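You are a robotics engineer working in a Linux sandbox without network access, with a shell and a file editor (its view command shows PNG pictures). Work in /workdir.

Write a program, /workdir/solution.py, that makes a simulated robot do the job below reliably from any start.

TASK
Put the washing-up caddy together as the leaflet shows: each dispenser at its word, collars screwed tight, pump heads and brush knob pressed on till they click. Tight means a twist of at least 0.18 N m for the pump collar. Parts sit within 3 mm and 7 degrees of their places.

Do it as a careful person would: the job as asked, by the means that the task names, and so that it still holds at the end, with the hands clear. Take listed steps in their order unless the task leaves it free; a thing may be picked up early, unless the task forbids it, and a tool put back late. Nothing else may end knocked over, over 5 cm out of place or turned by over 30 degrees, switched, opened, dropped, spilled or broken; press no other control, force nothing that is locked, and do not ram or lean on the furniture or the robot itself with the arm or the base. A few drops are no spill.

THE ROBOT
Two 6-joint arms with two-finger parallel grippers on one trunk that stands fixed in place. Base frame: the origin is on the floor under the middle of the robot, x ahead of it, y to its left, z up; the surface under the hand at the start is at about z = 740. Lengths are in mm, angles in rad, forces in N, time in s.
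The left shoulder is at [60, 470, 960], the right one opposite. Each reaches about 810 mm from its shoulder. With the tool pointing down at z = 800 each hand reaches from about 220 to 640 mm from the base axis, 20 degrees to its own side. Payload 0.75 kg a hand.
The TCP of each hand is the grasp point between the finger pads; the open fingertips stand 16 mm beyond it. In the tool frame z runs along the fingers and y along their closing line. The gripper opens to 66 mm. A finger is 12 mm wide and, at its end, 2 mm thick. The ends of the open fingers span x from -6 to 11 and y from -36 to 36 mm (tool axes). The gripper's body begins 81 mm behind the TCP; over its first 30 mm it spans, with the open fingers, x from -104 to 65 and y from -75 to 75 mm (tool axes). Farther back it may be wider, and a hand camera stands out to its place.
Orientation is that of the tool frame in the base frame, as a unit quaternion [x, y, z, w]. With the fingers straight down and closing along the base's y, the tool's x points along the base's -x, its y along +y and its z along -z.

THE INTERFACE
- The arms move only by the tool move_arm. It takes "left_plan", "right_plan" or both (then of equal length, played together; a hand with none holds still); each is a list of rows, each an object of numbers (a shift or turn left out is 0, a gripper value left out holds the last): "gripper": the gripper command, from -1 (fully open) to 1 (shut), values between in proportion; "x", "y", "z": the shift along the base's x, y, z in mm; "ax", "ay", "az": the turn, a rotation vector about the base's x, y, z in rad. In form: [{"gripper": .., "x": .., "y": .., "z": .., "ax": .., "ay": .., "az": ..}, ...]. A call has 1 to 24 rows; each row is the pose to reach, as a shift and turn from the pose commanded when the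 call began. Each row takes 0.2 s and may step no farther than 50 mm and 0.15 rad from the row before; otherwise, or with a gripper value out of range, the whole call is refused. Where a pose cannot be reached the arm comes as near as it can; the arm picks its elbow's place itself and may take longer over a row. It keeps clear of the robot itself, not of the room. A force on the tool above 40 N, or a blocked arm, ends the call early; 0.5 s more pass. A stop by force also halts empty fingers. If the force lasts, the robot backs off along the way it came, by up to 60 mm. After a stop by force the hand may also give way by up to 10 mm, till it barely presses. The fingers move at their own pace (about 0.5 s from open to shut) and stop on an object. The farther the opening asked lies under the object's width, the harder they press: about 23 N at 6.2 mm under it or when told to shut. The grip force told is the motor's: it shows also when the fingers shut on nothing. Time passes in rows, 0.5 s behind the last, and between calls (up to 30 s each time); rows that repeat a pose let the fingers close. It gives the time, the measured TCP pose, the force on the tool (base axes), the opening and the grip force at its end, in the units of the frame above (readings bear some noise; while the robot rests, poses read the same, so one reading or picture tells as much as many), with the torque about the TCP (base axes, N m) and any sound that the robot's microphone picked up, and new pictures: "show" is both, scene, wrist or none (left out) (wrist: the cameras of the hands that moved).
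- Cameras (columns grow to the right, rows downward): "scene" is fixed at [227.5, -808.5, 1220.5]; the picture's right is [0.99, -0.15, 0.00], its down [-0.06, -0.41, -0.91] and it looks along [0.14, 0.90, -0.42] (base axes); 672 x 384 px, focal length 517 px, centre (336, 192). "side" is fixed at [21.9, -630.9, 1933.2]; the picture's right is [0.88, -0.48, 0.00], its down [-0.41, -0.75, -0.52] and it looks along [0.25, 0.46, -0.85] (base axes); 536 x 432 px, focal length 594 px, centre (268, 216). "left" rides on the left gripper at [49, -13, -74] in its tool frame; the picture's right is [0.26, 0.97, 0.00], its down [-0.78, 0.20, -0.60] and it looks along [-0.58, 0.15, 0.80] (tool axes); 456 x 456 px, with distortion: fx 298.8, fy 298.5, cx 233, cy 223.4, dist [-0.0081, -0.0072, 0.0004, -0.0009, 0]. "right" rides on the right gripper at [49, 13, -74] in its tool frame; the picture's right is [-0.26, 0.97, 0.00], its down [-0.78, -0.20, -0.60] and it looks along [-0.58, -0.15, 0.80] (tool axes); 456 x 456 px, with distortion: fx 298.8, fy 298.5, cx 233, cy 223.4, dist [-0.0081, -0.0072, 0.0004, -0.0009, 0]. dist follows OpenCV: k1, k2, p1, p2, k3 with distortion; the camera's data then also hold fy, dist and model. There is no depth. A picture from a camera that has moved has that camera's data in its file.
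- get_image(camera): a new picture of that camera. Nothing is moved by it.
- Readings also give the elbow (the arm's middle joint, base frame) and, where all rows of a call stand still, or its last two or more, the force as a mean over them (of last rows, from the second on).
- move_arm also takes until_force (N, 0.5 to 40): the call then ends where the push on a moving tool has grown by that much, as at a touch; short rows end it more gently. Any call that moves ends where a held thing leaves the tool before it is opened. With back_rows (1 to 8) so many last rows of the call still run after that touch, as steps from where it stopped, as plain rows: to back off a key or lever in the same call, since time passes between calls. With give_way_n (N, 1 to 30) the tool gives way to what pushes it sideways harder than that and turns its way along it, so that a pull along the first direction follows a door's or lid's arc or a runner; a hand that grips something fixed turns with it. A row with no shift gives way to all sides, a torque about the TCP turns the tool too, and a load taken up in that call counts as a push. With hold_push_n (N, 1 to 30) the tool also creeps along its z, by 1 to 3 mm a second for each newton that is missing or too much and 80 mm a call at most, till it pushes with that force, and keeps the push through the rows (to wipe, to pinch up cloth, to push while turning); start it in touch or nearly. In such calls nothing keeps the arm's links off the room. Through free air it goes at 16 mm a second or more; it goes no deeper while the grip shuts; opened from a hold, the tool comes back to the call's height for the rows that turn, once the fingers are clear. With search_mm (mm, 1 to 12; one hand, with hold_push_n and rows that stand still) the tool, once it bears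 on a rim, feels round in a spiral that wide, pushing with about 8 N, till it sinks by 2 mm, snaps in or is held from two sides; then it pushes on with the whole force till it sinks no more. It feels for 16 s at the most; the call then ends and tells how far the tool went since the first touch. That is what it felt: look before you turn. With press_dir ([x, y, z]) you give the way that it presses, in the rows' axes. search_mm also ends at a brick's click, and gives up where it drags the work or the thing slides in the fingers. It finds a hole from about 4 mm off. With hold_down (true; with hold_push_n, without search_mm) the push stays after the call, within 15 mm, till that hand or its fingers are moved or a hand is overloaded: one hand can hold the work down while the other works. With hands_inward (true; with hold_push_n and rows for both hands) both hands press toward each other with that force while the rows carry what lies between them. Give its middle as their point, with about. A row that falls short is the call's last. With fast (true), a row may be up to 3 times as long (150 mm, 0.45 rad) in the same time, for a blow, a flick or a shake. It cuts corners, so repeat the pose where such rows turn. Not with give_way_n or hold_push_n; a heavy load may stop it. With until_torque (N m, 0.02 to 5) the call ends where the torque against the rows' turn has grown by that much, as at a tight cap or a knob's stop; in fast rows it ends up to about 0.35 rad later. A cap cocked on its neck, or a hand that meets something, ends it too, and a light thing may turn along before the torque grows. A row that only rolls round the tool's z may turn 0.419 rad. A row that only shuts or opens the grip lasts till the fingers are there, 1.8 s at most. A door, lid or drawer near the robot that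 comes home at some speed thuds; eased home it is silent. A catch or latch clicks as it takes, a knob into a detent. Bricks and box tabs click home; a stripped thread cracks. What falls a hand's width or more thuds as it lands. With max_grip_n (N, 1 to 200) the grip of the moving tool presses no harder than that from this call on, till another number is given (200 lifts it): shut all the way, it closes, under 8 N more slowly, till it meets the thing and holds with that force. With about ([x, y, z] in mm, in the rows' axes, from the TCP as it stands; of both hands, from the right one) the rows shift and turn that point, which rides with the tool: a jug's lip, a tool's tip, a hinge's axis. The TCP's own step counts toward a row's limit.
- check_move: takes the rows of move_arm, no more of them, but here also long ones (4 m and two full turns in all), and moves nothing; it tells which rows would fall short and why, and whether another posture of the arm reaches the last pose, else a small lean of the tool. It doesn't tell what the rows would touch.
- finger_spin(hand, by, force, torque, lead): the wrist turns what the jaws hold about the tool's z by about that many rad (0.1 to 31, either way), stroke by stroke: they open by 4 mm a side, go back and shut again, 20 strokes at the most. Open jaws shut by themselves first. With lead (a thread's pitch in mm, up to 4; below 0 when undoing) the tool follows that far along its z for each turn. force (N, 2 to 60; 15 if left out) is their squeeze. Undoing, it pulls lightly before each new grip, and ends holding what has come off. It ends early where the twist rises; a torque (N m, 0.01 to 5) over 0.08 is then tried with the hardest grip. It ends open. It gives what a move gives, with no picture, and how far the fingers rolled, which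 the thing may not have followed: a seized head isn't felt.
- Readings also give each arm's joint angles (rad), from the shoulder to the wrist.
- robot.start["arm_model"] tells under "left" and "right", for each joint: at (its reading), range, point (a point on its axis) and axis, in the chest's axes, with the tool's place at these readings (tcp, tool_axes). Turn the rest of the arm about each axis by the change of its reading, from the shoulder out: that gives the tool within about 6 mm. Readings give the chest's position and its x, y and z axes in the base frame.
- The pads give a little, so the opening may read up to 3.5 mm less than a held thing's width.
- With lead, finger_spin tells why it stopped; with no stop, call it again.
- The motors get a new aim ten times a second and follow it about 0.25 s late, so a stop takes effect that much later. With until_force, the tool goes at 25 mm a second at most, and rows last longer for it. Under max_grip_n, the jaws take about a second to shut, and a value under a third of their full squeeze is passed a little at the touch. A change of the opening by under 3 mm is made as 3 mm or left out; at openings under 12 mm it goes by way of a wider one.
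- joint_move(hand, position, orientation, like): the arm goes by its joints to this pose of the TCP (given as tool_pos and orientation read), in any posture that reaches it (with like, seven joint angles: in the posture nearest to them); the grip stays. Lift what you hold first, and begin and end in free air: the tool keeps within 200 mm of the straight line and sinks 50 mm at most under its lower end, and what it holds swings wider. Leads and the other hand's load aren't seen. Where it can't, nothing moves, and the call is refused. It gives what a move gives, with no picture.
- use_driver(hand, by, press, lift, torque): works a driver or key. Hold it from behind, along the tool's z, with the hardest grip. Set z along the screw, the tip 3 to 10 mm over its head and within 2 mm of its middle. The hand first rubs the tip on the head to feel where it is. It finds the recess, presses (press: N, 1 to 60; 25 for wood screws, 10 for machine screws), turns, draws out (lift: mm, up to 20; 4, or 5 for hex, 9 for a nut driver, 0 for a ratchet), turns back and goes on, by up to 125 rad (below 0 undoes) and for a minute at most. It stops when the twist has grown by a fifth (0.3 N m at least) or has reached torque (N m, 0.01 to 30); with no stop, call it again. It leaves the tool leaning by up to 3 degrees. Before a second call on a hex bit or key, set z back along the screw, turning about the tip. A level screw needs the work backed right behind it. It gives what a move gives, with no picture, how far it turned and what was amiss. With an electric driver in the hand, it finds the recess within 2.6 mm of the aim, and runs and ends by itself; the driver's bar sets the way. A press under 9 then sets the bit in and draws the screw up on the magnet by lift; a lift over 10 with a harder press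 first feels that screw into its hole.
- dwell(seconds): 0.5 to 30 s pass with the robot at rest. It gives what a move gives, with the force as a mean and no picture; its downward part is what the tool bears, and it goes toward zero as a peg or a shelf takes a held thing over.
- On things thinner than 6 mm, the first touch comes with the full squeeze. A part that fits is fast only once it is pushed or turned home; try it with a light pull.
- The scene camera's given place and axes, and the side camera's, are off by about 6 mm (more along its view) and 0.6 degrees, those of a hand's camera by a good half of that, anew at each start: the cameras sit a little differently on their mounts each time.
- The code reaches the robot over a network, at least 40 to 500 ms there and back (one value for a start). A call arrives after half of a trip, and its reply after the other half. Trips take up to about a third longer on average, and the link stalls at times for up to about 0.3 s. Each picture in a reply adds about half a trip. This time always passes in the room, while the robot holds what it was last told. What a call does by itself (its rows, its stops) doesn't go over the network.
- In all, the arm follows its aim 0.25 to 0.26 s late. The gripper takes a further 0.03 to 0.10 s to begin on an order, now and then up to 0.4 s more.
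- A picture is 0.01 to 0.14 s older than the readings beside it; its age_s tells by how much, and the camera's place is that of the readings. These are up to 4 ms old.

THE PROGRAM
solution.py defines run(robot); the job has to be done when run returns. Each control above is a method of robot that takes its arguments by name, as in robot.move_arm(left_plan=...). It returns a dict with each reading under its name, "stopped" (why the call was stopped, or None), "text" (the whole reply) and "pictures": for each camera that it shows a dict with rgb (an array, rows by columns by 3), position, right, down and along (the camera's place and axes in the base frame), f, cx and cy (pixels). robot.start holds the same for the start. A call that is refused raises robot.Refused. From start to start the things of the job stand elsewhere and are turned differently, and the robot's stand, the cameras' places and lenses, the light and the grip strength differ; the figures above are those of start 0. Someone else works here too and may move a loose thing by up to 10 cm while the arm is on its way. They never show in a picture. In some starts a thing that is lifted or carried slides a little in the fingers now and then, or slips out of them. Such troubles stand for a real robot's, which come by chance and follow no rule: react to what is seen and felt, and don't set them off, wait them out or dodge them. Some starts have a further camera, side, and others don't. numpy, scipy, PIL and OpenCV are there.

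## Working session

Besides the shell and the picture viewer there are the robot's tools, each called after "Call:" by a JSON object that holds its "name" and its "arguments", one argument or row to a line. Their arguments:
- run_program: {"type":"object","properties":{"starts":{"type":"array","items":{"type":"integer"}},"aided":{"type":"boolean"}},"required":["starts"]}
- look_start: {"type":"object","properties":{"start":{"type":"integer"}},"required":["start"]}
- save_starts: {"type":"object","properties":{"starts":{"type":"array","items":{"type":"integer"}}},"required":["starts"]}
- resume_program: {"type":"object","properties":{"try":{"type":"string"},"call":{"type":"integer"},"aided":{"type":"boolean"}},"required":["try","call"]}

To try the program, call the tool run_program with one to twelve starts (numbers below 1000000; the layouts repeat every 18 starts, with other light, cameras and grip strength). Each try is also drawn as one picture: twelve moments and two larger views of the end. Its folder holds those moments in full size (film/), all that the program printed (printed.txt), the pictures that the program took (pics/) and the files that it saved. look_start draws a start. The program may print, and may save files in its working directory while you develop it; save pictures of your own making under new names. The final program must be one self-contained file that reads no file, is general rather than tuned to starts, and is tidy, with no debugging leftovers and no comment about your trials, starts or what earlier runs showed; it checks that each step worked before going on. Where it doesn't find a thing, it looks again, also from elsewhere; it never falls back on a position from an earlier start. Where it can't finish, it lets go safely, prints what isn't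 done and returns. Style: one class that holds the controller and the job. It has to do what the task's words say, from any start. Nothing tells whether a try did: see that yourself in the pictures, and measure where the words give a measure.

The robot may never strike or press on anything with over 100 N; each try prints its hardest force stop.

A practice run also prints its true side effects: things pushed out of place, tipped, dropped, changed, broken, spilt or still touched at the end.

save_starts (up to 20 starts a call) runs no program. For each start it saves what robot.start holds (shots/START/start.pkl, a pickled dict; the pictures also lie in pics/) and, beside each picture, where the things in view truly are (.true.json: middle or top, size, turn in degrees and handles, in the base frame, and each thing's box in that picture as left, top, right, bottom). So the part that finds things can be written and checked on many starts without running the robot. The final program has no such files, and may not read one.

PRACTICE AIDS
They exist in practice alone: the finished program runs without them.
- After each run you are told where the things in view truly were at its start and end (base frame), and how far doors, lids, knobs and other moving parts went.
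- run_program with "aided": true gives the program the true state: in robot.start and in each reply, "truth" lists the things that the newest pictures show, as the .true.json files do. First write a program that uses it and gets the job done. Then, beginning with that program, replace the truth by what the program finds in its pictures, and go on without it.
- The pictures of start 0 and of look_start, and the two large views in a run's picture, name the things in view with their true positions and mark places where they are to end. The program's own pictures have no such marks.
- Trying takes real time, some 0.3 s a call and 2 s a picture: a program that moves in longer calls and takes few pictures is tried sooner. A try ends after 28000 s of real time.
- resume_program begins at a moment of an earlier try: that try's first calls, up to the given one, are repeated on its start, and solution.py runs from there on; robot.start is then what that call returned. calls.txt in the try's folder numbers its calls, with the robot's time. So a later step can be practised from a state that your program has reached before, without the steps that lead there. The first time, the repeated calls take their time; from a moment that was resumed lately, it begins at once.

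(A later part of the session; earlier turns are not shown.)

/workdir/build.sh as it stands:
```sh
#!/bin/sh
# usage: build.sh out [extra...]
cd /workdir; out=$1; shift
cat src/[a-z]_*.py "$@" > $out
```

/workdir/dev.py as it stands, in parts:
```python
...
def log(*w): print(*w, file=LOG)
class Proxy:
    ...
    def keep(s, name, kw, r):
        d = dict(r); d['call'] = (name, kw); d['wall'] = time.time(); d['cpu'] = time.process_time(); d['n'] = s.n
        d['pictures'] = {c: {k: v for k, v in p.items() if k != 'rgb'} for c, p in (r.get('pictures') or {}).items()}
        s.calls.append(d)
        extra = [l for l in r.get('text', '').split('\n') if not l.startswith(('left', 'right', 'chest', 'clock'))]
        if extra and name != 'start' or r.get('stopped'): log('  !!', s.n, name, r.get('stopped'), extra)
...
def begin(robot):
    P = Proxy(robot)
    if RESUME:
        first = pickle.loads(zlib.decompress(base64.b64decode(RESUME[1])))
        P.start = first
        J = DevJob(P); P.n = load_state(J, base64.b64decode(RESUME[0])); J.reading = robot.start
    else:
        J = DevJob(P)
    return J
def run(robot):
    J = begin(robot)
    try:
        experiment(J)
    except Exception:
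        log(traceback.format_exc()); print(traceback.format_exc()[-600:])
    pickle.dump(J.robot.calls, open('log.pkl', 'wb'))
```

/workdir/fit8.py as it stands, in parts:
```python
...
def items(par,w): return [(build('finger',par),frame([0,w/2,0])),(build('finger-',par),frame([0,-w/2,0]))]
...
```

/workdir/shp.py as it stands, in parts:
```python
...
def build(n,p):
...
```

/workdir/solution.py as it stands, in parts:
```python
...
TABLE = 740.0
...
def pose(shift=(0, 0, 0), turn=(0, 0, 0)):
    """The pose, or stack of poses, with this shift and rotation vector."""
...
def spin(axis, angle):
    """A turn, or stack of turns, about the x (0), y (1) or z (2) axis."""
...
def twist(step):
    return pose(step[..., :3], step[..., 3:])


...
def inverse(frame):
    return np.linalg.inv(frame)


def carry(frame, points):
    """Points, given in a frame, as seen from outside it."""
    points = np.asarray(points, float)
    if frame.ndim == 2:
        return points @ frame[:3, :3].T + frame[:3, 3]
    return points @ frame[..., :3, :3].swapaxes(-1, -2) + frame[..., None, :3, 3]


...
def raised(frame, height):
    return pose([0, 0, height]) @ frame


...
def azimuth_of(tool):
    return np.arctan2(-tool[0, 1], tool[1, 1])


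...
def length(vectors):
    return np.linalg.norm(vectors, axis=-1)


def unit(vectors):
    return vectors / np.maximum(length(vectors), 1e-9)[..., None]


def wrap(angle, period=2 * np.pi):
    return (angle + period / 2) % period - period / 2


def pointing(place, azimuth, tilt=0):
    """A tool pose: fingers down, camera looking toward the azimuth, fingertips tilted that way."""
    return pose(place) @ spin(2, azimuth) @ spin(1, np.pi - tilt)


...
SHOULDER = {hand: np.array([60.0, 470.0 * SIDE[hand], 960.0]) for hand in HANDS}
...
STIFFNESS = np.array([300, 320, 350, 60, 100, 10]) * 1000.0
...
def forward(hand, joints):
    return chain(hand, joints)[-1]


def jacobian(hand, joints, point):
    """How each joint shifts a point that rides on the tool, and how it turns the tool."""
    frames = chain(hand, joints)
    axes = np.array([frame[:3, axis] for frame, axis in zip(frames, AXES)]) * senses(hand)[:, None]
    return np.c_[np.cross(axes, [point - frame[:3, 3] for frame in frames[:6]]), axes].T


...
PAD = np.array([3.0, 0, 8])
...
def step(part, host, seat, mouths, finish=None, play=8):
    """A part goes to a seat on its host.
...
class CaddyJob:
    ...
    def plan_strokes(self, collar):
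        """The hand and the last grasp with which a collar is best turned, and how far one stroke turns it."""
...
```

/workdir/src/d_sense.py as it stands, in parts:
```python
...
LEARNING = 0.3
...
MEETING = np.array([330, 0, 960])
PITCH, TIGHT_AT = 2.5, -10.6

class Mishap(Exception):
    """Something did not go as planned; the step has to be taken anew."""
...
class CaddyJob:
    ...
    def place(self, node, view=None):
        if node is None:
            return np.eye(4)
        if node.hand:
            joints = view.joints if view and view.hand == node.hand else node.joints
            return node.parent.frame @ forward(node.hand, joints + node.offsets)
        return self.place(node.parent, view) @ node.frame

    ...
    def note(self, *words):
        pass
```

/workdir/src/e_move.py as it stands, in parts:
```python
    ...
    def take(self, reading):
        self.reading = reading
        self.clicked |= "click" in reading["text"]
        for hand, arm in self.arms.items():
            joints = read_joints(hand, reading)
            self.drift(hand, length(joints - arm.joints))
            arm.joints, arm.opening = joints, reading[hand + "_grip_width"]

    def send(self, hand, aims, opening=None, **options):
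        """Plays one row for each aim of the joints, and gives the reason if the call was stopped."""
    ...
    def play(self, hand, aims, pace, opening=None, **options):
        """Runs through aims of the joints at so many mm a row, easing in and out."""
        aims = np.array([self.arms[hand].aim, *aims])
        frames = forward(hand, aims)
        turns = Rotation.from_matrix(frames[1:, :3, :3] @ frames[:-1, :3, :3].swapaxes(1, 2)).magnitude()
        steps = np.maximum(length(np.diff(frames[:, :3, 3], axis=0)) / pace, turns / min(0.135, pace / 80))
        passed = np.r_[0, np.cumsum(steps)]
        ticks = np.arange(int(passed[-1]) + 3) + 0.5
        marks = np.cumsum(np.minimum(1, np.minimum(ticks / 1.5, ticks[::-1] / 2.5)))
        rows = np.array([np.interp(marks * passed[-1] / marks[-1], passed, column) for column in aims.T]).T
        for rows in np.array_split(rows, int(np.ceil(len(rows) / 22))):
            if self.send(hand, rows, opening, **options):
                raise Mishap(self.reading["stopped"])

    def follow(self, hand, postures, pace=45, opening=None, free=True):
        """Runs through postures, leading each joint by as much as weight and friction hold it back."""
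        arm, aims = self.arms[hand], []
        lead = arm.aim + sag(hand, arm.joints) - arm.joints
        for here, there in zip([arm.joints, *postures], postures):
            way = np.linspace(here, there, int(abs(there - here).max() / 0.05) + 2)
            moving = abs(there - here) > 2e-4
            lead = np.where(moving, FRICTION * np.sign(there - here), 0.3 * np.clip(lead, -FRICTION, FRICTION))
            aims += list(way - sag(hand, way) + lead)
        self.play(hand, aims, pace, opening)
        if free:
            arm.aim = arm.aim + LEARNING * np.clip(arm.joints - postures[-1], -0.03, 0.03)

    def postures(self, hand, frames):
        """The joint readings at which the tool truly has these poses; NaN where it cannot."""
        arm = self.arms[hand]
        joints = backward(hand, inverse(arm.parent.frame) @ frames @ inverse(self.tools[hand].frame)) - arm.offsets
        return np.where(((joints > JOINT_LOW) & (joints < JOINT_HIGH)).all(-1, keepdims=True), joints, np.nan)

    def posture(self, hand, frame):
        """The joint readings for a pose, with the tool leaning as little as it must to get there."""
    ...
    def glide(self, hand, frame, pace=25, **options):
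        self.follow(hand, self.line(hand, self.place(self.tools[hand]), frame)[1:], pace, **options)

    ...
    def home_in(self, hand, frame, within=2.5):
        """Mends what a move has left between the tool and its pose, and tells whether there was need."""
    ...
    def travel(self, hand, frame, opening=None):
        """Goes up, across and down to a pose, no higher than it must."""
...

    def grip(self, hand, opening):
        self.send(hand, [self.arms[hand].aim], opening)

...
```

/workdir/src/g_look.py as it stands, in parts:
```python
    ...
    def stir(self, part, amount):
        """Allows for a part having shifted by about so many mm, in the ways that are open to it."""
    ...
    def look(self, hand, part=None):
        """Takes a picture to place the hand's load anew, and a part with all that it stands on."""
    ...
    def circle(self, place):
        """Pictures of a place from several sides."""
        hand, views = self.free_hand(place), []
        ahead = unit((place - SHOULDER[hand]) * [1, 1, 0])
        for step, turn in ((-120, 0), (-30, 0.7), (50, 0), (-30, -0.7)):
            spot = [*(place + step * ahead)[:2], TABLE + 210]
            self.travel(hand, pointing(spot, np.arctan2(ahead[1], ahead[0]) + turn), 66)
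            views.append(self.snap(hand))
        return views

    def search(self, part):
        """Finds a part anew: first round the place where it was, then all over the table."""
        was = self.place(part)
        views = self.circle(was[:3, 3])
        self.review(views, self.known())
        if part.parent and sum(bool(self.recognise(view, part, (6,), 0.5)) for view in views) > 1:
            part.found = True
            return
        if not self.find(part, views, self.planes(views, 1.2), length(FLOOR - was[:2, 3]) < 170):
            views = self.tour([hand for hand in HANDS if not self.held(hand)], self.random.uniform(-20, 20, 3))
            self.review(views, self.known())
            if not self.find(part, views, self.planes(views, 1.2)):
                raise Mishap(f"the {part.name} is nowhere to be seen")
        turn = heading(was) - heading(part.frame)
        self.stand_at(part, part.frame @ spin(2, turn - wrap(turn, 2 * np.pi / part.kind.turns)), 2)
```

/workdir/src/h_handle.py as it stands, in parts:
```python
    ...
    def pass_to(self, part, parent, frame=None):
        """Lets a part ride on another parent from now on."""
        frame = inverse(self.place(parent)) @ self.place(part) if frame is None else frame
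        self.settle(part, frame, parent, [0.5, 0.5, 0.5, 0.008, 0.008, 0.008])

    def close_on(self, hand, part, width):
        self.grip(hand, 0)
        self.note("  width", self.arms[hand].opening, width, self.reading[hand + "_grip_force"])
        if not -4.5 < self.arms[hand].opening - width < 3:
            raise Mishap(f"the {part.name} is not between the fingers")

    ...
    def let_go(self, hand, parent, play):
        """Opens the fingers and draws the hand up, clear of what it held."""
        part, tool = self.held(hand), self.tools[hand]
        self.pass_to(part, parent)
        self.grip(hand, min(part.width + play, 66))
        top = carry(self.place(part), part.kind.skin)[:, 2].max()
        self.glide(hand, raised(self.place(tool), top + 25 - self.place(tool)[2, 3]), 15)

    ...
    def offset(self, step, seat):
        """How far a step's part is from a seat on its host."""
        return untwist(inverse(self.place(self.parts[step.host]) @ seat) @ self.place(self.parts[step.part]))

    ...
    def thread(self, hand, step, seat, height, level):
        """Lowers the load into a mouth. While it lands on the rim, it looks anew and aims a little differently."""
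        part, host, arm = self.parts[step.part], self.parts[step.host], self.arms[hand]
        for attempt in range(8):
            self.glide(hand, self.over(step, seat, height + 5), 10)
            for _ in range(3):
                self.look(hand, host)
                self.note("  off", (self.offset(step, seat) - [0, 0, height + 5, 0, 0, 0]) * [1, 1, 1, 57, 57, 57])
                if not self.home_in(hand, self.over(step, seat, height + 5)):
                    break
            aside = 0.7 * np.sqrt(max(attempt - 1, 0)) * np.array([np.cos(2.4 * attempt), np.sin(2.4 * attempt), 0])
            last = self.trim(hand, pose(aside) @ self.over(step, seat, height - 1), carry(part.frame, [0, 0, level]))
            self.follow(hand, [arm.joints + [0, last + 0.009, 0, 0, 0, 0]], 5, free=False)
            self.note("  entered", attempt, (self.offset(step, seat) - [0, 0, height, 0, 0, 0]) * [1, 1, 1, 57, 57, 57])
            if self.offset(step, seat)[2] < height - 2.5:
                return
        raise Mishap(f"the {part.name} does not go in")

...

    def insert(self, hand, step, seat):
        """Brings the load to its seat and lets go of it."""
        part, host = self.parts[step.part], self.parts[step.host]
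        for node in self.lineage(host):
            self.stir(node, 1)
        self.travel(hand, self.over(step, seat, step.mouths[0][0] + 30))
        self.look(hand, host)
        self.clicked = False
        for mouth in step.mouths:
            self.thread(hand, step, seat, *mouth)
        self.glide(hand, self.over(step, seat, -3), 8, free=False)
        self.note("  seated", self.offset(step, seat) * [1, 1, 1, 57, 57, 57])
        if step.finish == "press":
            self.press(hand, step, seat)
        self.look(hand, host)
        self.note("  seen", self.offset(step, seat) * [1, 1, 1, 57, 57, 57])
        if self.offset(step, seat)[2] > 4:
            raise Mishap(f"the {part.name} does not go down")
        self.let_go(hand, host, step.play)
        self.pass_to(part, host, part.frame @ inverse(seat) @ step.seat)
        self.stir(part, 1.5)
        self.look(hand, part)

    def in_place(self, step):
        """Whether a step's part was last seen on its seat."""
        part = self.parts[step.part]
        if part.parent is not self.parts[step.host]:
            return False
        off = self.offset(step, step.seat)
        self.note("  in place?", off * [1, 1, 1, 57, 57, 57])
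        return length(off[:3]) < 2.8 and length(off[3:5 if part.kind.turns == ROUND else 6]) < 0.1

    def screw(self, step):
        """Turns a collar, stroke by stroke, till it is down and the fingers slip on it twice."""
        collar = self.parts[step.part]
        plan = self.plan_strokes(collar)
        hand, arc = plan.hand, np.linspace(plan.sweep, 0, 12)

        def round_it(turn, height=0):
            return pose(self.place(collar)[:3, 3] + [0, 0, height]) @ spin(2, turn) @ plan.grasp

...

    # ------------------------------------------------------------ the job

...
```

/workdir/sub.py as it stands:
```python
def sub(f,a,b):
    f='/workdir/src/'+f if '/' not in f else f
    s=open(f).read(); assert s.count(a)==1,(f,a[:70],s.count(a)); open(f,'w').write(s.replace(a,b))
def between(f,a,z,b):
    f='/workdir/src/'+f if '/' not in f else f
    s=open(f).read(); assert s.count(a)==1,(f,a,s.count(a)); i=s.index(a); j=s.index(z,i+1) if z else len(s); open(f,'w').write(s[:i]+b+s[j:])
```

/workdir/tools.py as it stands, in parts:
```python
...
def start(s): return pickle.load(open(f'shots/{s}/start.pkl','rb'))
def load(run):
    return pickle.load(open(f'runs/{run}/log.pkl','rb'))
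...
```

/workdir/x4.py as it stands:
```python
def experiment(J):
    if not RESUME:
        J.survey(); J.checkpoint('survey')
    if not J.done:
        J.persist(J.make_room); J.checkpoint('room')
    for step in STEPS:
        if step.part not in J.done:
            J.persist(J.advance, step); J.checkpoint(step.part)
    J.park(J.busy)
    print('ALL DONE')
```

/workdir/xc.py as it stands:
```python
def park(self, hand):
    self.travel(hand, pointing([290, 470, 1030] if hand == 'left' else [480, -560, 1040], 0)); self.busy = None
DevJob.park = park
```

View /workdir/runs/025_start5/film.png

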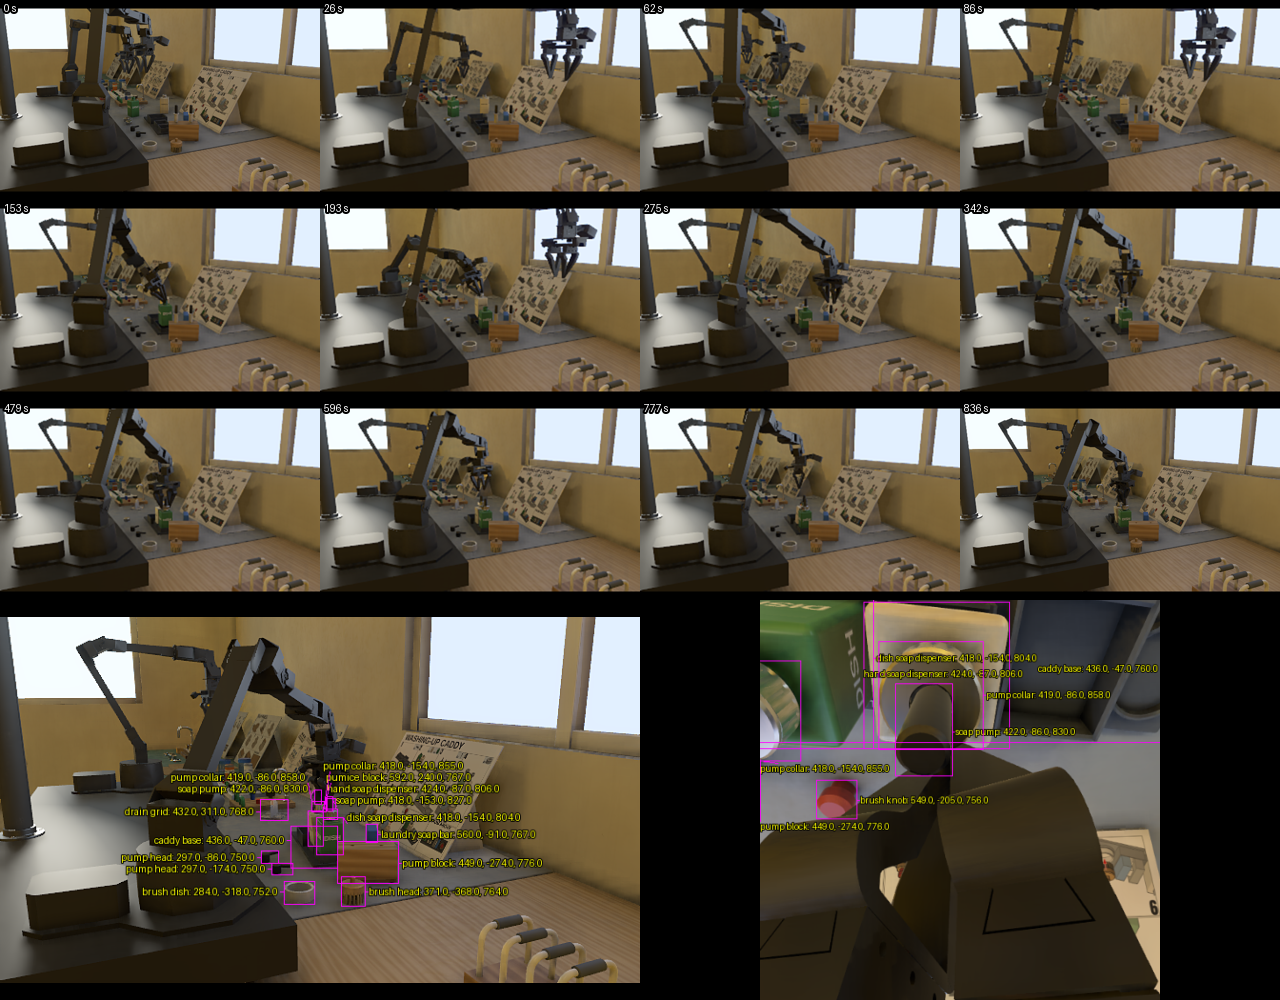

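```bash
cd /workdir; python - <<'E'
from sub import *
f='e_move.py'
sub(f,'''self.clicked |= "click" in reading["text"]''','''self.clicked |= any(sound in str(reading.get("heard")) for sound in ("snap", "click"))''')
sub(f,'''        """Runs through aims of the joints at so many mm a row, easing in and out."""''','''        """Runs through aims of the joints at so many mm a row, easing in and out; tells whether a twist stopped it."""''')
sub(f,'''            if self.send(hand, rows, opening, **options):
                raise Mishap(self.reading["stopped"])
''','''            stopped = self.send(hand, rows, opening, **options)
            if stopped and "until_torque" in options and "torque" in stopped:
                return True
            if stopped:
                raise Mishap(stopped)
        return False
''')
sub(f,'def follow(self, hand, postures, pace=45, opening=None, free=True):','def follow(self, hand, postures, pace=45, opening=None, free=True, **options):')
sub(f,'''        self.play(hand, aims, pace, opening)
        if free:
            arm.aim = arm.aim + LEARNING * np.clip(arm.joints - postures[-1], -0.03, 0.03)
''','''        stopped = self.play(hand, aims, pace, opening, **options)
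        if free:
            arm.aim = arm.aim + LEARNING * np.clip(arm.joints - postures[-1], -0.03, 0.03)
        return stopped
''')
sub(f,'''    def grip(self, hand, opening):''','''    def push(self, hand, force):
        """Bears down on what the tool touches, by so many N more."""
        arm = self.arms[hand]
        slopes = jacobian(hand, arm.joints, carry(forward(hand, arm.joints), PAD))
        self.play(hand, [arm.aim - force * slopes[2] / STIFFNESS], 6)

    def grip(self, hand, opening):''')
f='g_look.py'
sub(f,'''        ahead = unit((place - SHOULDER[hand]) * [1, 1, 0])
''','''        reach = (place - SHOULDER[hand])[:2]
''')
sub(f,'''            spot = [*(place + step * ahead)[:2], TABLE + 210]
            self.travel(hand, pointing(spot, np.arctan2(ahead[1], ahead[0]) + turn), 66)
''','''            spot = SHOULDER[hand][:2] + unit(reach) * np.clip(length(reach) + step, 280, 620)
            self.travel(hand, pointing([*spot, TABLE + 210], np.arctan2(reach[1], reach[0]) + turn), 66)
''')
f='h_handle.py'
between(f,'            self.follow(hand, [arm.joints + [0, last + 0.009','    def insert(','''            reach = length(self.place(part)[:2, 3] - SHOULDER[hand][:2])
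            self.follow(hand, [arm.joints + [0, last + 6 / reach, 0, 0, 0, 0]], 5, free=False)
            for force in (0, 3, 5) if step.finish == "press" else (0, 3):
                if force:
                    self.push(hand, force)
                self.note("  entered", attempt, force, (self.offset(step, seat) - [0, 0, height, 0, 0, 0]) * [1, 1, 1, 57, 57, 57])
                if self.offset(step, seat)[2] < height - 3:
                    return
        raise Mishap(f"the {part.name} does not go in")

    def press(self, hand, step, seat):
        """Pushes the load straight down, harder and harder, till it clicks."""
        aim = self.arms[hand].aim
        for force in range(0, 36, 4):
            self.note("  press", force, self.clicked, self.offset(step, seat) * [1, 1, 1, 57, 57, 57], np.array(self.reading[hand + "_force"]))
            if self.clicked:
                break
            self.push(hand, 4)
        self.play(hand, [aim], 6)
        if not self.clicked:
            raise Mishap(f"the {step.part} did not click")

''')
between(f,'''        if step.finish == "press":
            self.press(hand, step, seat)''','    def in_place(','''        if step.finish == "press":
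            self.press(hand, step, seat)
        else:
            self.look(hand, host)
            self.note("  seen", self.offset(step, seat) * [1, 1, 1, 57, 57, 57])
            if self.offset(step, seat)[2] > 4:
                raise Mishap(f"the {part.name} does not go down")
        self.let_go(hand, host, step.play)
        self.pass_to(part, host, step.seat if self.clicked else part.frame @ inverse(seat) @ step.seat)
        self.stir(part, 1.5)
        self.look(hand, part)

''')
between(f,'    def screw(','    # ------------------------------------------------------------ the job','''    def holds_twist(self, hand, frames):
        """Turns on in small steps, and tells whether the twist on the hand rises to what counts as tight."""
        twists = []
        for frame in frames:
            self.follow(hand, [self.posture(hand, frame)], 5, free=False)
            twists.append(-np.dot(self.reading[hand + "_wrist_torque"], self.place(self.tools[hand])[:3, 2]))
            if twists[-1] > TWIST + 0.1:
                break
        self.note("  twists", np.array(twists))
        return max(twists) > TWIST + 0.05

    def screw(self, step):
        """Turns a collar down, stroke by stroke, till it holds the twist."""
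        collar = self.parts[step.part]
        plan = self.plan_strokes(collar)
        hand, arc = plan.hand, np.linspace(plan.sweep, 0, 12)

        def round_it(turn, height=0):
            return pose(self.place(collar)[:3, 3] + [0, 0, height]) @ spin(2, turn) @ plan.grasp

        self.travel(hand, round_it(plan.sweep, 60), 42)
        self.look(hand, collar)
        self.glide(hand, round_it(plan.sweep, 18))
        self.look(hand, collar)
        self.glide(hand, round_it(plan.sweep), 12)
        stiff = tight = False
        for stroke in range(int(8 * np.pi / plan.sweep) + 3):
            self.home_in(hand, round_it(plan.sweep))
            self.close_on(hand, collar, plan.width)
            left = (collar.rest[2, 3] - TIGHT_AT) * 2 * np.pi / PITCH
            if stiff:
                stiff, tight = False, self.holds_twist(hand, [round_it(plan.sweep - 0.04 * k, -1.5) for k in range(1, 11)])
            else:
                stiff = self.follow(hand, [self.posture(hand, round_it(turn, -2.5)) for turn in arc],
                                    45 if left > plan.sweep + 1.5 else 6, free=False, until_torque=TWIST)
            turned = plan.sweep - wrap(azimuth_of(self.place(self.tools[hand])) - azimuth_of(plan.grasp))
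            self.note("  stroke", stroke, stiff, round(np.degrees(turned)), round(np.dot(self.reading[hand + "_wrist_torque"], self.place(self.tools[hand])[:3, 2]), 2), collar.frame[:3, 3])
            self.grip(hand, 42)
            sunk = min(turned, left) * PITCH / 2 / np.pi
            collar.rest, collar.frame = raised(collar.rest, -sunk), raised(collar.frame, -sunk)
            if tight:
                break
            self.follow(hand, [self.posture(hand, round_it(turn)) for turn in np.linspace(plan.sweep - turned, plan.sweep, 12)])
            if stiff or stroke % 3 == 2:
                self.look(hand, collar)
        self.glide(hand, raised(self.place(self.tools[hand]), 25), 12)
        self.stir(collar, 2)
        self.look(hand, collar)
        self.note("  screwed", tight, collar.frame[:3, 3])
        if not tight or collar.frame[2, 3] > TIGHT_AT + 2:
            raise Mishap(f"the {collar.name} is not tight")

''')
sub('d_sense.py','PITCH, TIGHT_AT = 2.5, -10.6','PITCH, TIGHT_AT, TWIST = 2.5, -10.8, 0.18')
sub('/workdir/dev.py','''    def follow(self, hand, postures, pace=45, opening=None, free=True):
        q0 = self.arms[hand].joints
        CaddyJob.follow(self, hand, postures, pace, opening, free)''','''    def follow(self, hand, postures, pace=45, opening=None, free=True, **o):
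        q0 = self.arms[hand].joints
        out = CaddyJob.follow(self, hand, postures, pace, opening, free, **o)''')
sub('/workdir/dev.py','''[:3, 3])
    def checkpoint''','''[:3, 3])
        return out
    def checkpoint''')
sub('/workdir/dev.py',"not l.startswith(('left', 'right', 'chest', 'clock'))]","not l.startswith(('left', 'right', 'chest', 'clock', 'stop'))]")
sub('/workdir/dev.py',"print(traceback.format_exc()[-600:])","print(traceback.format_exc()[-130:])")
sub('/workdir/dev.py','''    if RESUME:
        first''','''    global RESUME
    if RESUME:
        RESUME = RESUME[round(robot.start['clock'], 1)]
        first''')
E
cat > res.py <<'E'
# usage: python res.py extra.py RUN:CALL ...  -> solution.py that resumes at any of these
import sys,os,pickle,zlib,base64,glob
out={}
for a in sys.argv[2:]:
    run,call=a.split(':')
    f=[p for d in('ck','st') for p in glob.glob(f'runs/{run}/{d}/{call}.pkl')][0]
    s=run.split('start')[1]
    first=next(L for L in (pickle.load(open(p,'rb'))[0] for p in sorted(glob.glob(f'runs/*_start{s}/log.pkl'),reverse=True)) if L['clock']<0.5)
    first={k:v for k,v in first.items() if k!='truth'}
    first['pictures']={c:{k:v for k,v in p.items() if k!='rgb'} for c,p in first['pictures'].items()}
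    clock=[r for r in pickle.load(open(f'runs/{run}/log.pkl','rb')) if r['n']==int(call)][0]['clock']
    out[round(clock,1)]=(base64.b64encode(open(f,'rb').read()),base64.b64encode(zlib.compress(pickle.dumps(first))))
open('_resume.py','w').write(f"RESUME = {out!r}\n")
os.system(f'./build.sh solution.py dev.py _resume.py xc.py {sys.argv[1]}')
E
sed -i "s/RESUME = RESUME\[round(robot.start\['clock'\], 1)\]/RESUME = RESUME[min(RESUME, key=lambda c: abs(c - robot.start['clock']))]/" dev.py
python res.py x4.py 025_start7:313 025_start1:160 && python -c "import solution"
```

```text
(no output)
```

Call:
{"name": "resume_program", "arguments": {
  "try": "025_start7",
  "call": 313,
  "aided": true
}}

```text
start 7: the program ran to its end; ended at 1139 s after 389 calls; force stops 0; side effects: none; picture: runs/026_start7/film.png
truly, at the start (base frame, mm): caddy base middle [466.0, 0.0, 760.0], turned -91.0 degrees; dish soap dispenser middle [565.0, 309.0, 794.0], turned 156.0 degrees; soap pump middle [511.0, -200.0, 819.0], turned -93.0 degrees; hand soap dispenser middle [440.0, 242.0, 794.0], turned -108.0 degrees; soap pump middle [570.0, -204.0, 819.0], turned -93.0 degrees; drain grid middle [345.0, 222.0, 768.0], turned 12.0 degrees; pumice block middle [566.0, 123.0, 767.0], turned 179.0 degrees; laundry soap bar middle [419.0, -285.0, 767.0], turned 26.0 degrees; brush dish middle [357.0, -145.0, 752.0], turned -69.0 degrees; brush head middle [338.0, -226.0, 764.0], turned 103.0 degrees; pump collar middle [325.0, 121.0, 748.0], turned -176.0 degrees; pump head middle [362.0, -23.0, 750.0], turned -82.0 degrees; pump collar middle [296.0, -6.0, 748.0], turned -103.0 degrees; pump head middle [352.0, -77.0, 750.0], turned -88.0 degrees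; brush knob middle [569.0, -71.0, 756.0], turned 100.0 degrees; pump block middle [540.0, -202.0, 776.0], turned -93.0 degrees
truly, at the end (base frame, mm): caddy base middle [465.0, 0.0, 760.0], turned -93.0 degrees; dish soap dispenser middle [471.0, 108.0, 804.0], turned 87.0 degrees; soap pump middle [471.0, 107.0, 827.0], turned -138.0 degrees; hand soap dispenser middle [467.0, 42.0, 804.0], turned -93.0 degrees; soap pump middle [467.0, 41.0, 827.0], turned -101.0 degrees; drain grid middle [464.0, -33.0, 778.0], turned 87.0 degrees; pumice block middle [329.0, 165.0, 767.0], turned 0.0 degrees; laundry soap bar middle [419.0, -285.0, 767.0], turned 26.0 degrees; brush dish middle [357.0, -145.0, 752.0], turned -69.0 degrees; brush head middle [338.0, -226.0, 764.0], turned 103.0 degrees; pump collar middle [471.0, 108.0, 855.0], turned 11.0 degrees; pump head middle [459.0, 108.0, 894.0], turned -94.0 degrees; pump collar middle [467.0, 42.0, 855.0], turned 70.0 degrees; pump head middle [456.0, 42.0, 894.0], turned -93.0 degrees; brush knob middle [569.0, -71.0, 756.0], turned 100.0 degrees; plate hoop middle [480.0, -645.0, 793.0], turned -90.0 degrees
~~~~~~~^^^^^^^^^^^^^^^^^
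  File "solution.py", line 1702, in persist
    raise Mishap("no headway")
<run_path>.Mishap: no headway
```

Call:
{"name": "resume_program", "arguments": {
  "try": "025_start1",
  "call": 160,
  "aided": true
}}

```text
start 1: the program ran to its end; ended at 581 s after 117 calls; force stops 0; side effects: none; picture: runs/027_start1/film.png
truly, at the start (base frame, mm): caddy base middle [433.0, 110.0, 760.0], turned -90.0 degrees; dish soap dispenser middle [408.0, 480.0, 794.0], turned -128.0 degrees; soap pump middle [475.0, -186.0, 819.0], turned -85.0 degrees; hand soap dispenser middle [349.0, 366.0, 794.0], turned 68.0 degrees; soap pump middle [535.0, -181.0, 819.0], turned -85.0 degrees; drain grid middle [566.0, 195.0, 768.0], turned -85.0 degrees; pumice block middle [348.0, 108.0, 767.0], turned 3.0 degrees; laundry soap bar middle [547.0, -89.0, 767.0], turned -111.0 degrees; brush dish middle [302.0, -85.0, 752.0], turned -47.0 degrees; brush head middle [290.0, -174.0, 764.0], turned -172.0 degrees; pump collar middle [277.0, 317.0, 748.0], turned -32.0 degrees; pump head middle [287.0, 105.0, 750.0], turned 3.0 degrees; pump collar middle [276.0, 209.0, 748.0], turned 179.0 degrees; pump head middle [332.0, -10.0, 750.0], turned -114.0 degrees; brush knob middle [527.0, 38.0, 756.0], turned 69.0 degrees; filter spout middle [496.0, 576.0, 812.0], turned -90.0 degrees
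truly, at the end (base frame, mm): caddy base middle [426.0, 112.0, 760.0], turned -90.0 degrees; dish soap dispenser middle [425.0, 307.0, 765.0], turned -179.0 degrees; soap pump middle [426.0, 154.0, 828.0], turned -121.0 degrees; hand soap dispenser middle [426.0, 154.0, 804.0], turned 1.0 degrees; soap pump middle [425.0, 330.0, 766.0], turned 1.0 degrees; drain grid middle [566.0, 195.0, 768.0], turned -85.0 degrees; pumice block middle [348.0, 108.0, 767.0], turned 3.0 degrees; laundry soap bar middle [547.0, -89.0, 767.0], turned -111.0 degrees; brush dish middle [302.0, -85.0, 752.0], turned -47.0 degrees; brush head middle [290.0, -174.0, 764.0], turned -172.0 degrees; pump collar middle [277.0, 317.0, 748.0], turned -32.0 degrees; pump head middle [287.0, 105.0, 750.0], turned 3.0 degrees; pump collar middle [424.0, 358.0, 765.0], turned 1.0 degrees; pump head middle [332.0, -10.0, 750.0], turned -114.0 degrees; brush knob middle [527.0, 38.0, 756.0], turned 69.0 degrees; plate hoop middle [430.0, -545.0, 793.0], turned -90.0 degrees
359, in look
    raise Missing(lineage[0] if seen[0] is False else part)
<run_path>.Missing: the first collar is not where it was
```

```bash
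cd /workdir; grep -v "^ snap\|see \|width" runs/026_start7/log.txt | cut -c1-130 | head -75; echo; grep -v "^ snap\|see \|width\|off" runs/027_start1/log.txt | cut -c1-170 | head -40
```

```text
plan first head left 0.8 tilt 10 slant [ 0. -0.  0.] spot None taker None
  grasp miss [-0.46  0.17 -0.56  0.1  -0.13  0.09]
  easiest 0.352038996796308
  off [-1.09  0.08  1.9  -0.21  0.13  0.39]
  entered 0 0 [ 0.34 -0.08 -2.71 -0.87  0.21  0.43]
  entered 0 3 [ 0.18  0.2  -4.41 -1.02  0.28  0.46]
  seated [ 3.21  1.26  6.02  0.67 -0.64 -0.26]
  press 0 False [ 3.21  1.26  6.02  0.67 -0.64 -0.26] [ 8.8 -7.6  4.2]
  press 4 False [ 0.42  1.12  4.26  0.7  -0.44 -0.45] [ 7.8 -7.3  7. ]
  press 8 False [ 0.08  0.62  3.96  0.67 -0.3  -0.43] [ 1.2 -0.4  5.4]
  press 12 False [-0.04 -0.06  3.52  0.54 -0.26 -0.43] [ 1.3 -0.5  7.3]
  press 16 False [-0.04  0.43  3.02  0.68 -0.29 -0.39] [ 2.7 -1.3 10.9]
  press 20 False [-0.11  0.1   2.42  0.62 -0.21 -0.41] [ 3.7 -2.  14.4]
  !! 339 move_arm None ['heard: snap']
  press 24 True [-0.76 -0.65 -1.85  0.17  0.12 -0.4 ] [ 4.  -3.  14.2]
  in place? [ 0.5   0.52 -0.53 -0.38 -0.06 -0.94]
== first head call 343 t=634.5 cpu=4
plan second head left 1.4 tilt 20 slant [-0. -0. -0.] spot None taker None
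  grasp miss [-3.65 -0.39 -2.33  0.18 -0.23 -0.56]
  easiest 0.4839672800814717
  off [ 0.96 -0.65 -0.16 -0.35  0.11  0.54]
  entered 0 0 [-0.39 -0.58 -1.48 -0.24  0.51  0.51]
  entered 0 3 [-1.11 -0.97 -3.12 -0.31  0.83  0.55]
  seated [ 1.    1.98  3.98  0.72 -0.3  -0.19]
  press 0 False [ 1.    1.98  3.98  0.72 -0.3  -0.19] [ 5.5 -5.7 11.2]
  press 4 False [ 0.72  1.94  3.51  0.64 -0.52 -0.26] [-0.7 -0.1  9.4]
  !! 365 move_arm None ['heard: snap']
  press 8 True [-0.27  0.03 -0.64  0.57 -0.37 -0.42] [ 3.4 -3.3  9.7]
  in place? [ 0.48  0.32 -1.06 -0.23 -0.05 -0.82]
== second head call 369 t=671.2 cpu=5
plan grid left 2.7 tilt -5 slant [0. 0. 0.] spot [280.  40.] taker None
  grasp miss [ 2.06 -1.05 -1.64 -0.01 -0.35 -0.14]
  down [-0.07  1.64  0.52  0.12  0.03  0.15]
plan grid right 1.5 tilt 10 slant [0. 0. 0.] spot None taker None
  grasp miss [ 1.52 -0.32 -0.28 -0.02  0.18  0.06]
  easiest 1.4534288026518976
  off [-2.61  0.18 -0.69  0.15  0.23 -0.03]
  off [ 1.61  0.22  1.89 -0.04 -0.03 -0.6 ]
  entered 0 0 [ 1.37 -1.44  0.13 -0.24  0.24 -0.39]
  entered 0 3 [ 1.45 -1.32  0.01 -0.16  0.28 -0.34]
  off [ 1.69 -1.23 -2.64 -0.02 -0.05  0.25]
  off [ 0.94 -0.8   3.4  -0.2  -0.21  0.36]
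  off [ 0.22 -0.64  1.16 -0.1  -0.11 -0.13]
  entered 1 0 [ 0.76 -0.17 -0.41  0.21 -0.12 -0.66]
  entered 1 3 [ 0.8  -0.07 -0.42  0.25  0.03 -0.55]
  off [-2.21  1.64 -0.64  0.18  0.29  0.26]
  off [ 1.48 -1.23  3.53 -0.14 -0.19  0.1 ]
  off [-1.61 -0.04 -1.29 -0.06  0.24 -0.44]
  entered 2 0 [ 0.07 -0.1  -0.72 -0.04 -0.09 -0.48]
  entered 2 3 [ 0.16 -0.09 -0.77  0.2   0.09 -0.44]
  off [-2.16  2.28 -2.14  0.22  0.13 -0.17]
  off [ 0.4  -0.32 -0.48 -0.03 -0.11 -0.25]
  entered 3 0 [ 3.44 -1.58  1.3  -0.3  -0.82 -0.4 ]
  entered 3 3 [ 3.06 -2.09  0.55 -0.36 -0.87 -0.5 ]
  off [ 1.15  0.07  1.16 -0.12 -0.83  0.45]
  entered 4 0 [-1.73 -0.28 -0.56  0.4  -0.38  0.17]
  entered 4 3 [-1.67 -0.34 -0.89  0.28 -0.25  0.01]
  off [-0.14  0.48  0.87  0.17 -0.23 -0.1 ]
  entered 5 0 [-0.42 -1.93  0.65 -0.21 -0.05 -0.13]
  entered 5 3 [-0.36 -1.97  0.49 -0.2  -0.04 -0.22]
  off [-0.19  0.68 -1.26 -0.03  0.06  0.19]
  entered 6 0 [-0.64 -1.51  0.05  0.02  0.13 -0.02]
  entered 6 3 [-0.87 -1.   -0.96 -0.11 -0.02 -0.06]
  off [ 0.43 -0.31  0.05 -0.03 -0.57 -0.17]
  entered 7 0 [-2.01  0.49 -0.93  0.23  0.12 -0.22]
  entered 7 3 [-1.85  0.44 -1.21  0.22  0.11 -0.22]
MISHAP the grid does not go in
  easiest 12.02777679266172
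  off [ 0.26  0.92  5.65 -0.22 -0.1   0.11]
  off [ 0.89  0.07  2.3  -0.05 -0.14 -0.21]
  entered 0 0 [ 1.61 -1.04  2.07 -0.21 -0.3  -0.05]
  entered 0 3 [ 2.19 -1.64  1.52 -0.28 -0.31 -0.03]
  off [-0.1   0.3  -1.88  0.04 -0.4   0.09]
  entered 1 0 [ 1.94 -0.86  1.48 -0.14 -0.83  0.02]
  entered 1 3 [ 2.29 -1.07  1.41 -0.09 -0.78  0.08]

plan first collar left 0.8 tilt 0 slant [-0.  0.  0.] spot None taker None
  grasp miss [-1.79  0.41 -1.25  0.05  0.01  0.1 ]
  easiest 0.3413125701303773
  entered 0 0 [-0.74 -0.01 -7.44  0.56  0.74  0.15]
  entered 0 0 [-0.42  0.93 -7.41  1.18  0.64  0.15]
  seated [ 0.79 -0.34 -1.2   0.02 -0.05 -0.04]
  seen [ 0.46 -0.37 -0.96  0.21  0.26  0.32]
  in place? [ 0.12  0.42 -1.14 -0.52  0.55  0.32]
  stroke 0 False 150 -0.03 [ 0.14  0.1  -4.53]
  stroke 1 False 150 0.02 [ 0.14  0.1  -5.57]
  stroke 2 False 150 -0.03 [ 0.14  0.1  -6.61]
  stroke 3 False 150 -0.03 [ 0.14 -0.05 -7.58]
  stroke 4 False 150 -0.02 [ 0.14 -0.05 -8.62]
  stroke 5 False 150 -0.04 [ 0.14 -0.05 -9.66]
  !! 225 move_arm stopped in row 12 (left hand): the held thing left the tool; the commanded pose is now the measured one []
MISHAP stopped in row 12 (left hand): the held thing left the tool; the commanded pose is now the measured one
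  !! 235 move_arm stopped in row 19 (left hand): the held thing left the tool; the commanded pose is now the measured one []
MISHAP stopped in row 19 (left hand): the held thing left the tool; the commanded pose is now the measured one
  !! 246 move_arm stopped in row 17 (left hand): the held thing left the tool; the commanded pose is now the measured one []
MISHAP stopped in row 17 (left hand): the held thing left the tool; the commanded pose is now the measured one
  !! 258 move_arm stopped in row 15 (left hand): the held thing left the tool; the commanded pose is now the measured one []
MISHAP stopped in row 15 (left hand): the held thing left the tool; the commanded pose is now the measured one
  stroke 0 False 75 -0.07 [-20.11   2.26  -1.56]
MISHAP the first collar is not between the fingers
MISHAP the first collar is not where it was
Traceback (most recent call last):
  File "solution.py", line 1782, in run
    experiment(J)
    ~~~~~~~~~~^^^
  File "solution.py", line 1797, in experiment
    J.persist(J.advance, step); J.checkpoint(step.part)
    ~~~~~~~~~^^^^^^^^^^^^^^^^^
  File "solution.py", line 1695, in persist
    if action(*arguments):
       ~~~~~~^^^^^^^^^^^^
  File "solution.py", line 1662, in advance
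    self.screw(step)
    ~~~~~~~~~~^^^^^^
  File "solution.py", line 1588, in screw
    self.look(hand, collar)
```

```bash
cd /workdir; python - <<'E'
from off import *
for run,rg in (('027_start1',range(218,238)),('025_start1',range(224,232))):
  L={r['n']:r for r in tools.load(run)}
  for n in rg:
    r=L[n]; rows=r['call'][1].get('left_plan'); T={t['name']+str(t['centre'][1]>190):t for t in r.get('truth') or []}
    tt=[(k[:9],T[k]['centre'],T[k]['yaw'],T[k]['tilt']) for k in ('dish soap dispenserTrue','pump collarTrue') if k in T and r['pictures']]
    print(n,len(rows),rows[0].get('gripper'),r['left_tool_pos'],'q6',r['left_joint angles'][-1],round(r['aim'][-1],2),r['left_force'],r['left_wrist_torque'],r['left_grip_width'],bool(r['stopped']),tt)
E
sed -n '/plan grid right/,$p' runs/026_start7/log.txt | grep -v "^ snap\|width\|see \|off \|entered . 0" | cut -c1-130 | tail -n +12 | head -50
```

```text
218 21 None [430.9, 213.6, 868.8] q6 -1.312 -1.32 [2.9, -2.3, 0.5] [-0.06, -0.07, 0.04] 30.8 False []
219 1 -0.2727272727272727 [430.9, 213.7, 868.8] q6 -1.316 -1.32 [4.5, -2.7, -1.9] [0.0, -0.04, -0.03] 42.0 False []
220 12 None [435.7, 217.7, 868.2] q6 0.066 0.07 [0.1, 0.5, -1.1] [-0.17, -0.14, 0.03] 42.0 False []
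221 11 None [434.0, 220.6, 867.5] q6 1.292 1.3 [4.6, -2.9, -3.6] [-0.01, -0.06, -0.07] 42.0 False []
222 1 None [434.0, 220.7, 867.6] q6 1.293 1.3 [5.6, -5.0, -2.8] [0.08, 0.11, -0.01] 42.0 False [('dish soap', [433.0, 218.0, 804.0], 180.0, 0), ('pump coll', [433.0, 218.0, 855.0], 17.0, 0)]
223 1 1.0 [434.2, 220.6, 867.9] q6 1.297 1.3 [6.5, -3.4, -0.5] [0.09, 0.18, -0.04] 31.2 False []
224 21 None [438.5, 216.5, 866.9] q6 0.143 0.09 [0.6, -1.5, 0.4] [-0.03, 0.01, 0.4] 30.4 False []
225 21 None [433.4, 208.7, 870.6] q6 -0.693 -1.31 [-5.0, 4.2, -2.0] [-0.21, -0.11, 0.01] 0.0 True []
226 1 0.6363636363636364 [433.5, 208.2, 870.9] q6 -0.689 -0.69 [-1.5, 1.9, -1.3] [0.04, -0.08, -0.04] 12.0 False []
227 7 None [432.1, 208.3, 907.7] q6 -0.686 -0.69 [1.5, -0.7, -4.4] [-0.18, -0.16, -0.01] 12.0 False []
228 3 None [431.7, 208.3, 925.4] q6 -0.686 -0.69 [1.4, -1.1, -5.0] [-0.16, -0.14, 0.02] 12.0 False []
229 18 -0.2727272727272727 [433.5, 220.3, 925.8] q6 1.293 1.3 [1.8, -1.7, -0.7] [0.0, -0.05, -0.06] 42.0 False []
230 1 None [433.6, 220.3, 925.9] q6 1.293 1.3 [2.3, -1.4, -1.1] [0.02, -0.1, -0.02] 42.0 False [('dish soap', [429.0, 224.0, 809.0], -180.0, 9), ('pump coll', [424.0, 230.0, 860.0], -1.0, 9)]
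231 5 None [424.9, 233.0, 887.4] q6 1.281 1.28 [0.5, -1.0, 3.5] [0.05, 0.21, 0.04] 42.0 False []
232 1 None [424.7, 233.2, 886.9] q6 1.281 1.28 [-0.4, -1.1, 3.4] [0.08, 0.2, 0.03] 42.0 False [('dish soap', [429.0, 224.0, 809.0], -180.0, 9), ('pump coll', [424.0, 230.0, 860.0], -1.0, 9)]
233 4 None [425.6, 231.9, 870.6] q6 1.292 1.29 [2.1, -0.3, 4.0] [0.05, 0.22, -0.04] 42.0 False []
234 1 1.0 [426.3, 230.8, 869.8] q6 1.295 1.29 [-3.6, 1.5, 0.8] [-0.27, -0.36, 0.02] 32.0 False []
235 20 None [431.3, 224.1, 871.8] q6 0.119 -0.04 [0.9, -1.0, 2.2] [0.11, 0.16, 0.01] 0.0 True []
236 1 0.6363636363636364 [432.6, 225.3, 872.1] q6 0.117 0.12 [3.4, -1.3, 0.1] [0.14, 0.06, -0.06] 12.0 False []
237 7 None [431.8, 224.8, 910.9] q6 0.122 0.12 [0.8, -1.4, -4.8] [-0.19, -0.13, 0.03] 12.0 False []
224 22 None [431.1, 214.5, 868.2] q6 -1.312 -1.31 [1.1, -0.6, 0.5] [-0.15, -0.21, 0.0] 30.8 False []
225 1 -0.2727272727272727 [431.0, 214.4, 868.3] q6 -1.319 -1.31 [2.4, -2.1, -2.3] [-0.03, -0.09, 0.02] 42.0 False []
226 22 None [433.7, 219.6, 866.8] q6 1.293 1.3 [6.6, -5.1, -3.3] [-0.04, -0.04, -0.04] 42.0 False []
227 1 None [433.7, 219.7, 866.9] q6 1.293 1.3 [7.4, -5.2, -3.1] [-0.04, -0.03, 0.01] 42.0 False [('dish soap', [433.0, 218.0, 804.0], -180.0, 0), ('pump coll', [433.0, 218.0, 855.0], 18.0, 0)]
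228 1 1.0 [433.7, 219.8, 867.2] q6 1.299 1.3 [6.5, -3.6, -0.1] [0.03, 0.11, -0.02] 30.8 False []
229 12 None [438.9, 214.0, 867.4] q6 -0.051 -0.09 [0.5, -1.8, 3.4] [0.14, 0.16, 0.31] 30.4 False []
230 11 None [432.2, 208.7, 870.5] q6 -0.789 -1.31 [-3.0, 1.7, 0.1] [0.07, -0.04, -0.05] 0.0 True []
231 1 0.6363636363636364 [431.8, 208.2, 870.6] q6 -0.778 -0.79 [-4.5, 2.7, -0.5] [-0.2, -0.14, 0.07] 12.0 False []
MISHAP the grid does not go in
  easiest 12.02777679266172
  entered 0 3 [ 2.19 -1.64  1.52 -0.28 -0.31 -0.03]
  entered 1 3 [ 2.29 -1.07  1.41 -0.09 -0.78  0.08]
  entered 2 3 [-0.71 -0.35 -0.17  0.22  0.   -0.38]
  entered 3 3 [ 3.57 -2.29  0.95 -0.52 -0.82  0.11]
  seated [-1.86 -0.26  2.9   0.1  -0.08 -0.13]
  seen [-1.74  0.09  2.78  0.09 -0.27 -0.04]
  in place? [ 3.18 -0.15  1.84  0.3  -0.88 -0.01]
plan grid right 2.7 tilt -5 slant [0. 0. 0.] spot None taker None
  grasp miss [-0.34  0.23 -1.62 -0.07 -0.09  0.23]
  easiest 1.5531719081394915
  seated [-1.16  0.32  0.31 -0.03  0.17  0.17]
  seen [-1.06  0.34 -1.17 -0.09  0.74  0.08]
  in place? [-0.45  0.43 -1.92 -0.05  0.39  0.02]
== grid call 544 t=922.7 cpu=18
plan pumice left 3.4 tilt -30 slant [-0.  0.  0.] spot None taker None
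  grasp miss [ 1.48 -1.91 -3.35  0.49 -0.17  0.26]
  easiest inf
  down [-0.05  2.2  -0.44  0.46  0.47  0.11]
plan pumice left 2.9 tilt -30 slant [-0.  0.  0.] spot None taker None
  grasp miss [ 0.18 -0.52  0.36  0.09  0.02 -0.35]
  easiest inf
  down [-0.07  0.91 -0.01  0.24  0.15 -0.13]
plan pumice left 2.9 tilt -30 slant [-0.  0.  0.] spot None taker None
  grasp miss [ 1.35 -0.77 -1.88 -0.11  0.1   0.17]
  easiest inf
  down [ 0.49 -0.31  0.36  0.06 -0.02 -0.09]
plan pumice left 2.9 tilt -30 slant [-0.  0.  0.] spot None taker None
  grasp miss [ 0.88 -0.4  -1.18 -0.05 -0.01 -0.08]
  easiest inf
  down [-1.28  0.51 -0.04  0.15  0.23 -0.2 ]
plan pumice left 2.8 tilt -30 slant [-0.  0.  0.] spot None taker None
  grasp miss [-0.46 -1.16 -0.25  0.33 -0.18  0.04]
  easiest inf
  down [-1.06  1.46  0.12  0.05  0.03  0.26]
plan pumice left 2.9 tilt -30 slant [-0.  0.  0.] spot None taker None
  grasp miss [ 1.06 -1.44  0.08  0.22  0.33 -0.3 ]
  easiest inf
  down [-0.1  -0.8  -0.83 -0.12 -0.12  0.03]
plan pumice left 2.8 tilt -30 slant [-0.  0.  0.] spot None taker None
  grasp miss [ 0.39 -0.62  0.89  0.05  0.38  0.08]
  easiest inf
  down [-0.58  1.19 -0.34 -0.04  0.15  0.07]
plan pumice left 2.8 tilt -30 slant [-0.  0.  0.] spot None taker None
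  grasp miss [ 0.81 -0.55  0.57  0.05  0.3   0.13]
  easiest inf
  down [-0.01  1.47  0.16  0.2   0.18 -0.16]
plan pumice left 2.9 tilt -30 slant [-0.  0.  0.] spot None taker None
  grasp miss [ 0.45 -1.1   0.08 -0.28 -0.03 -0.21]
```

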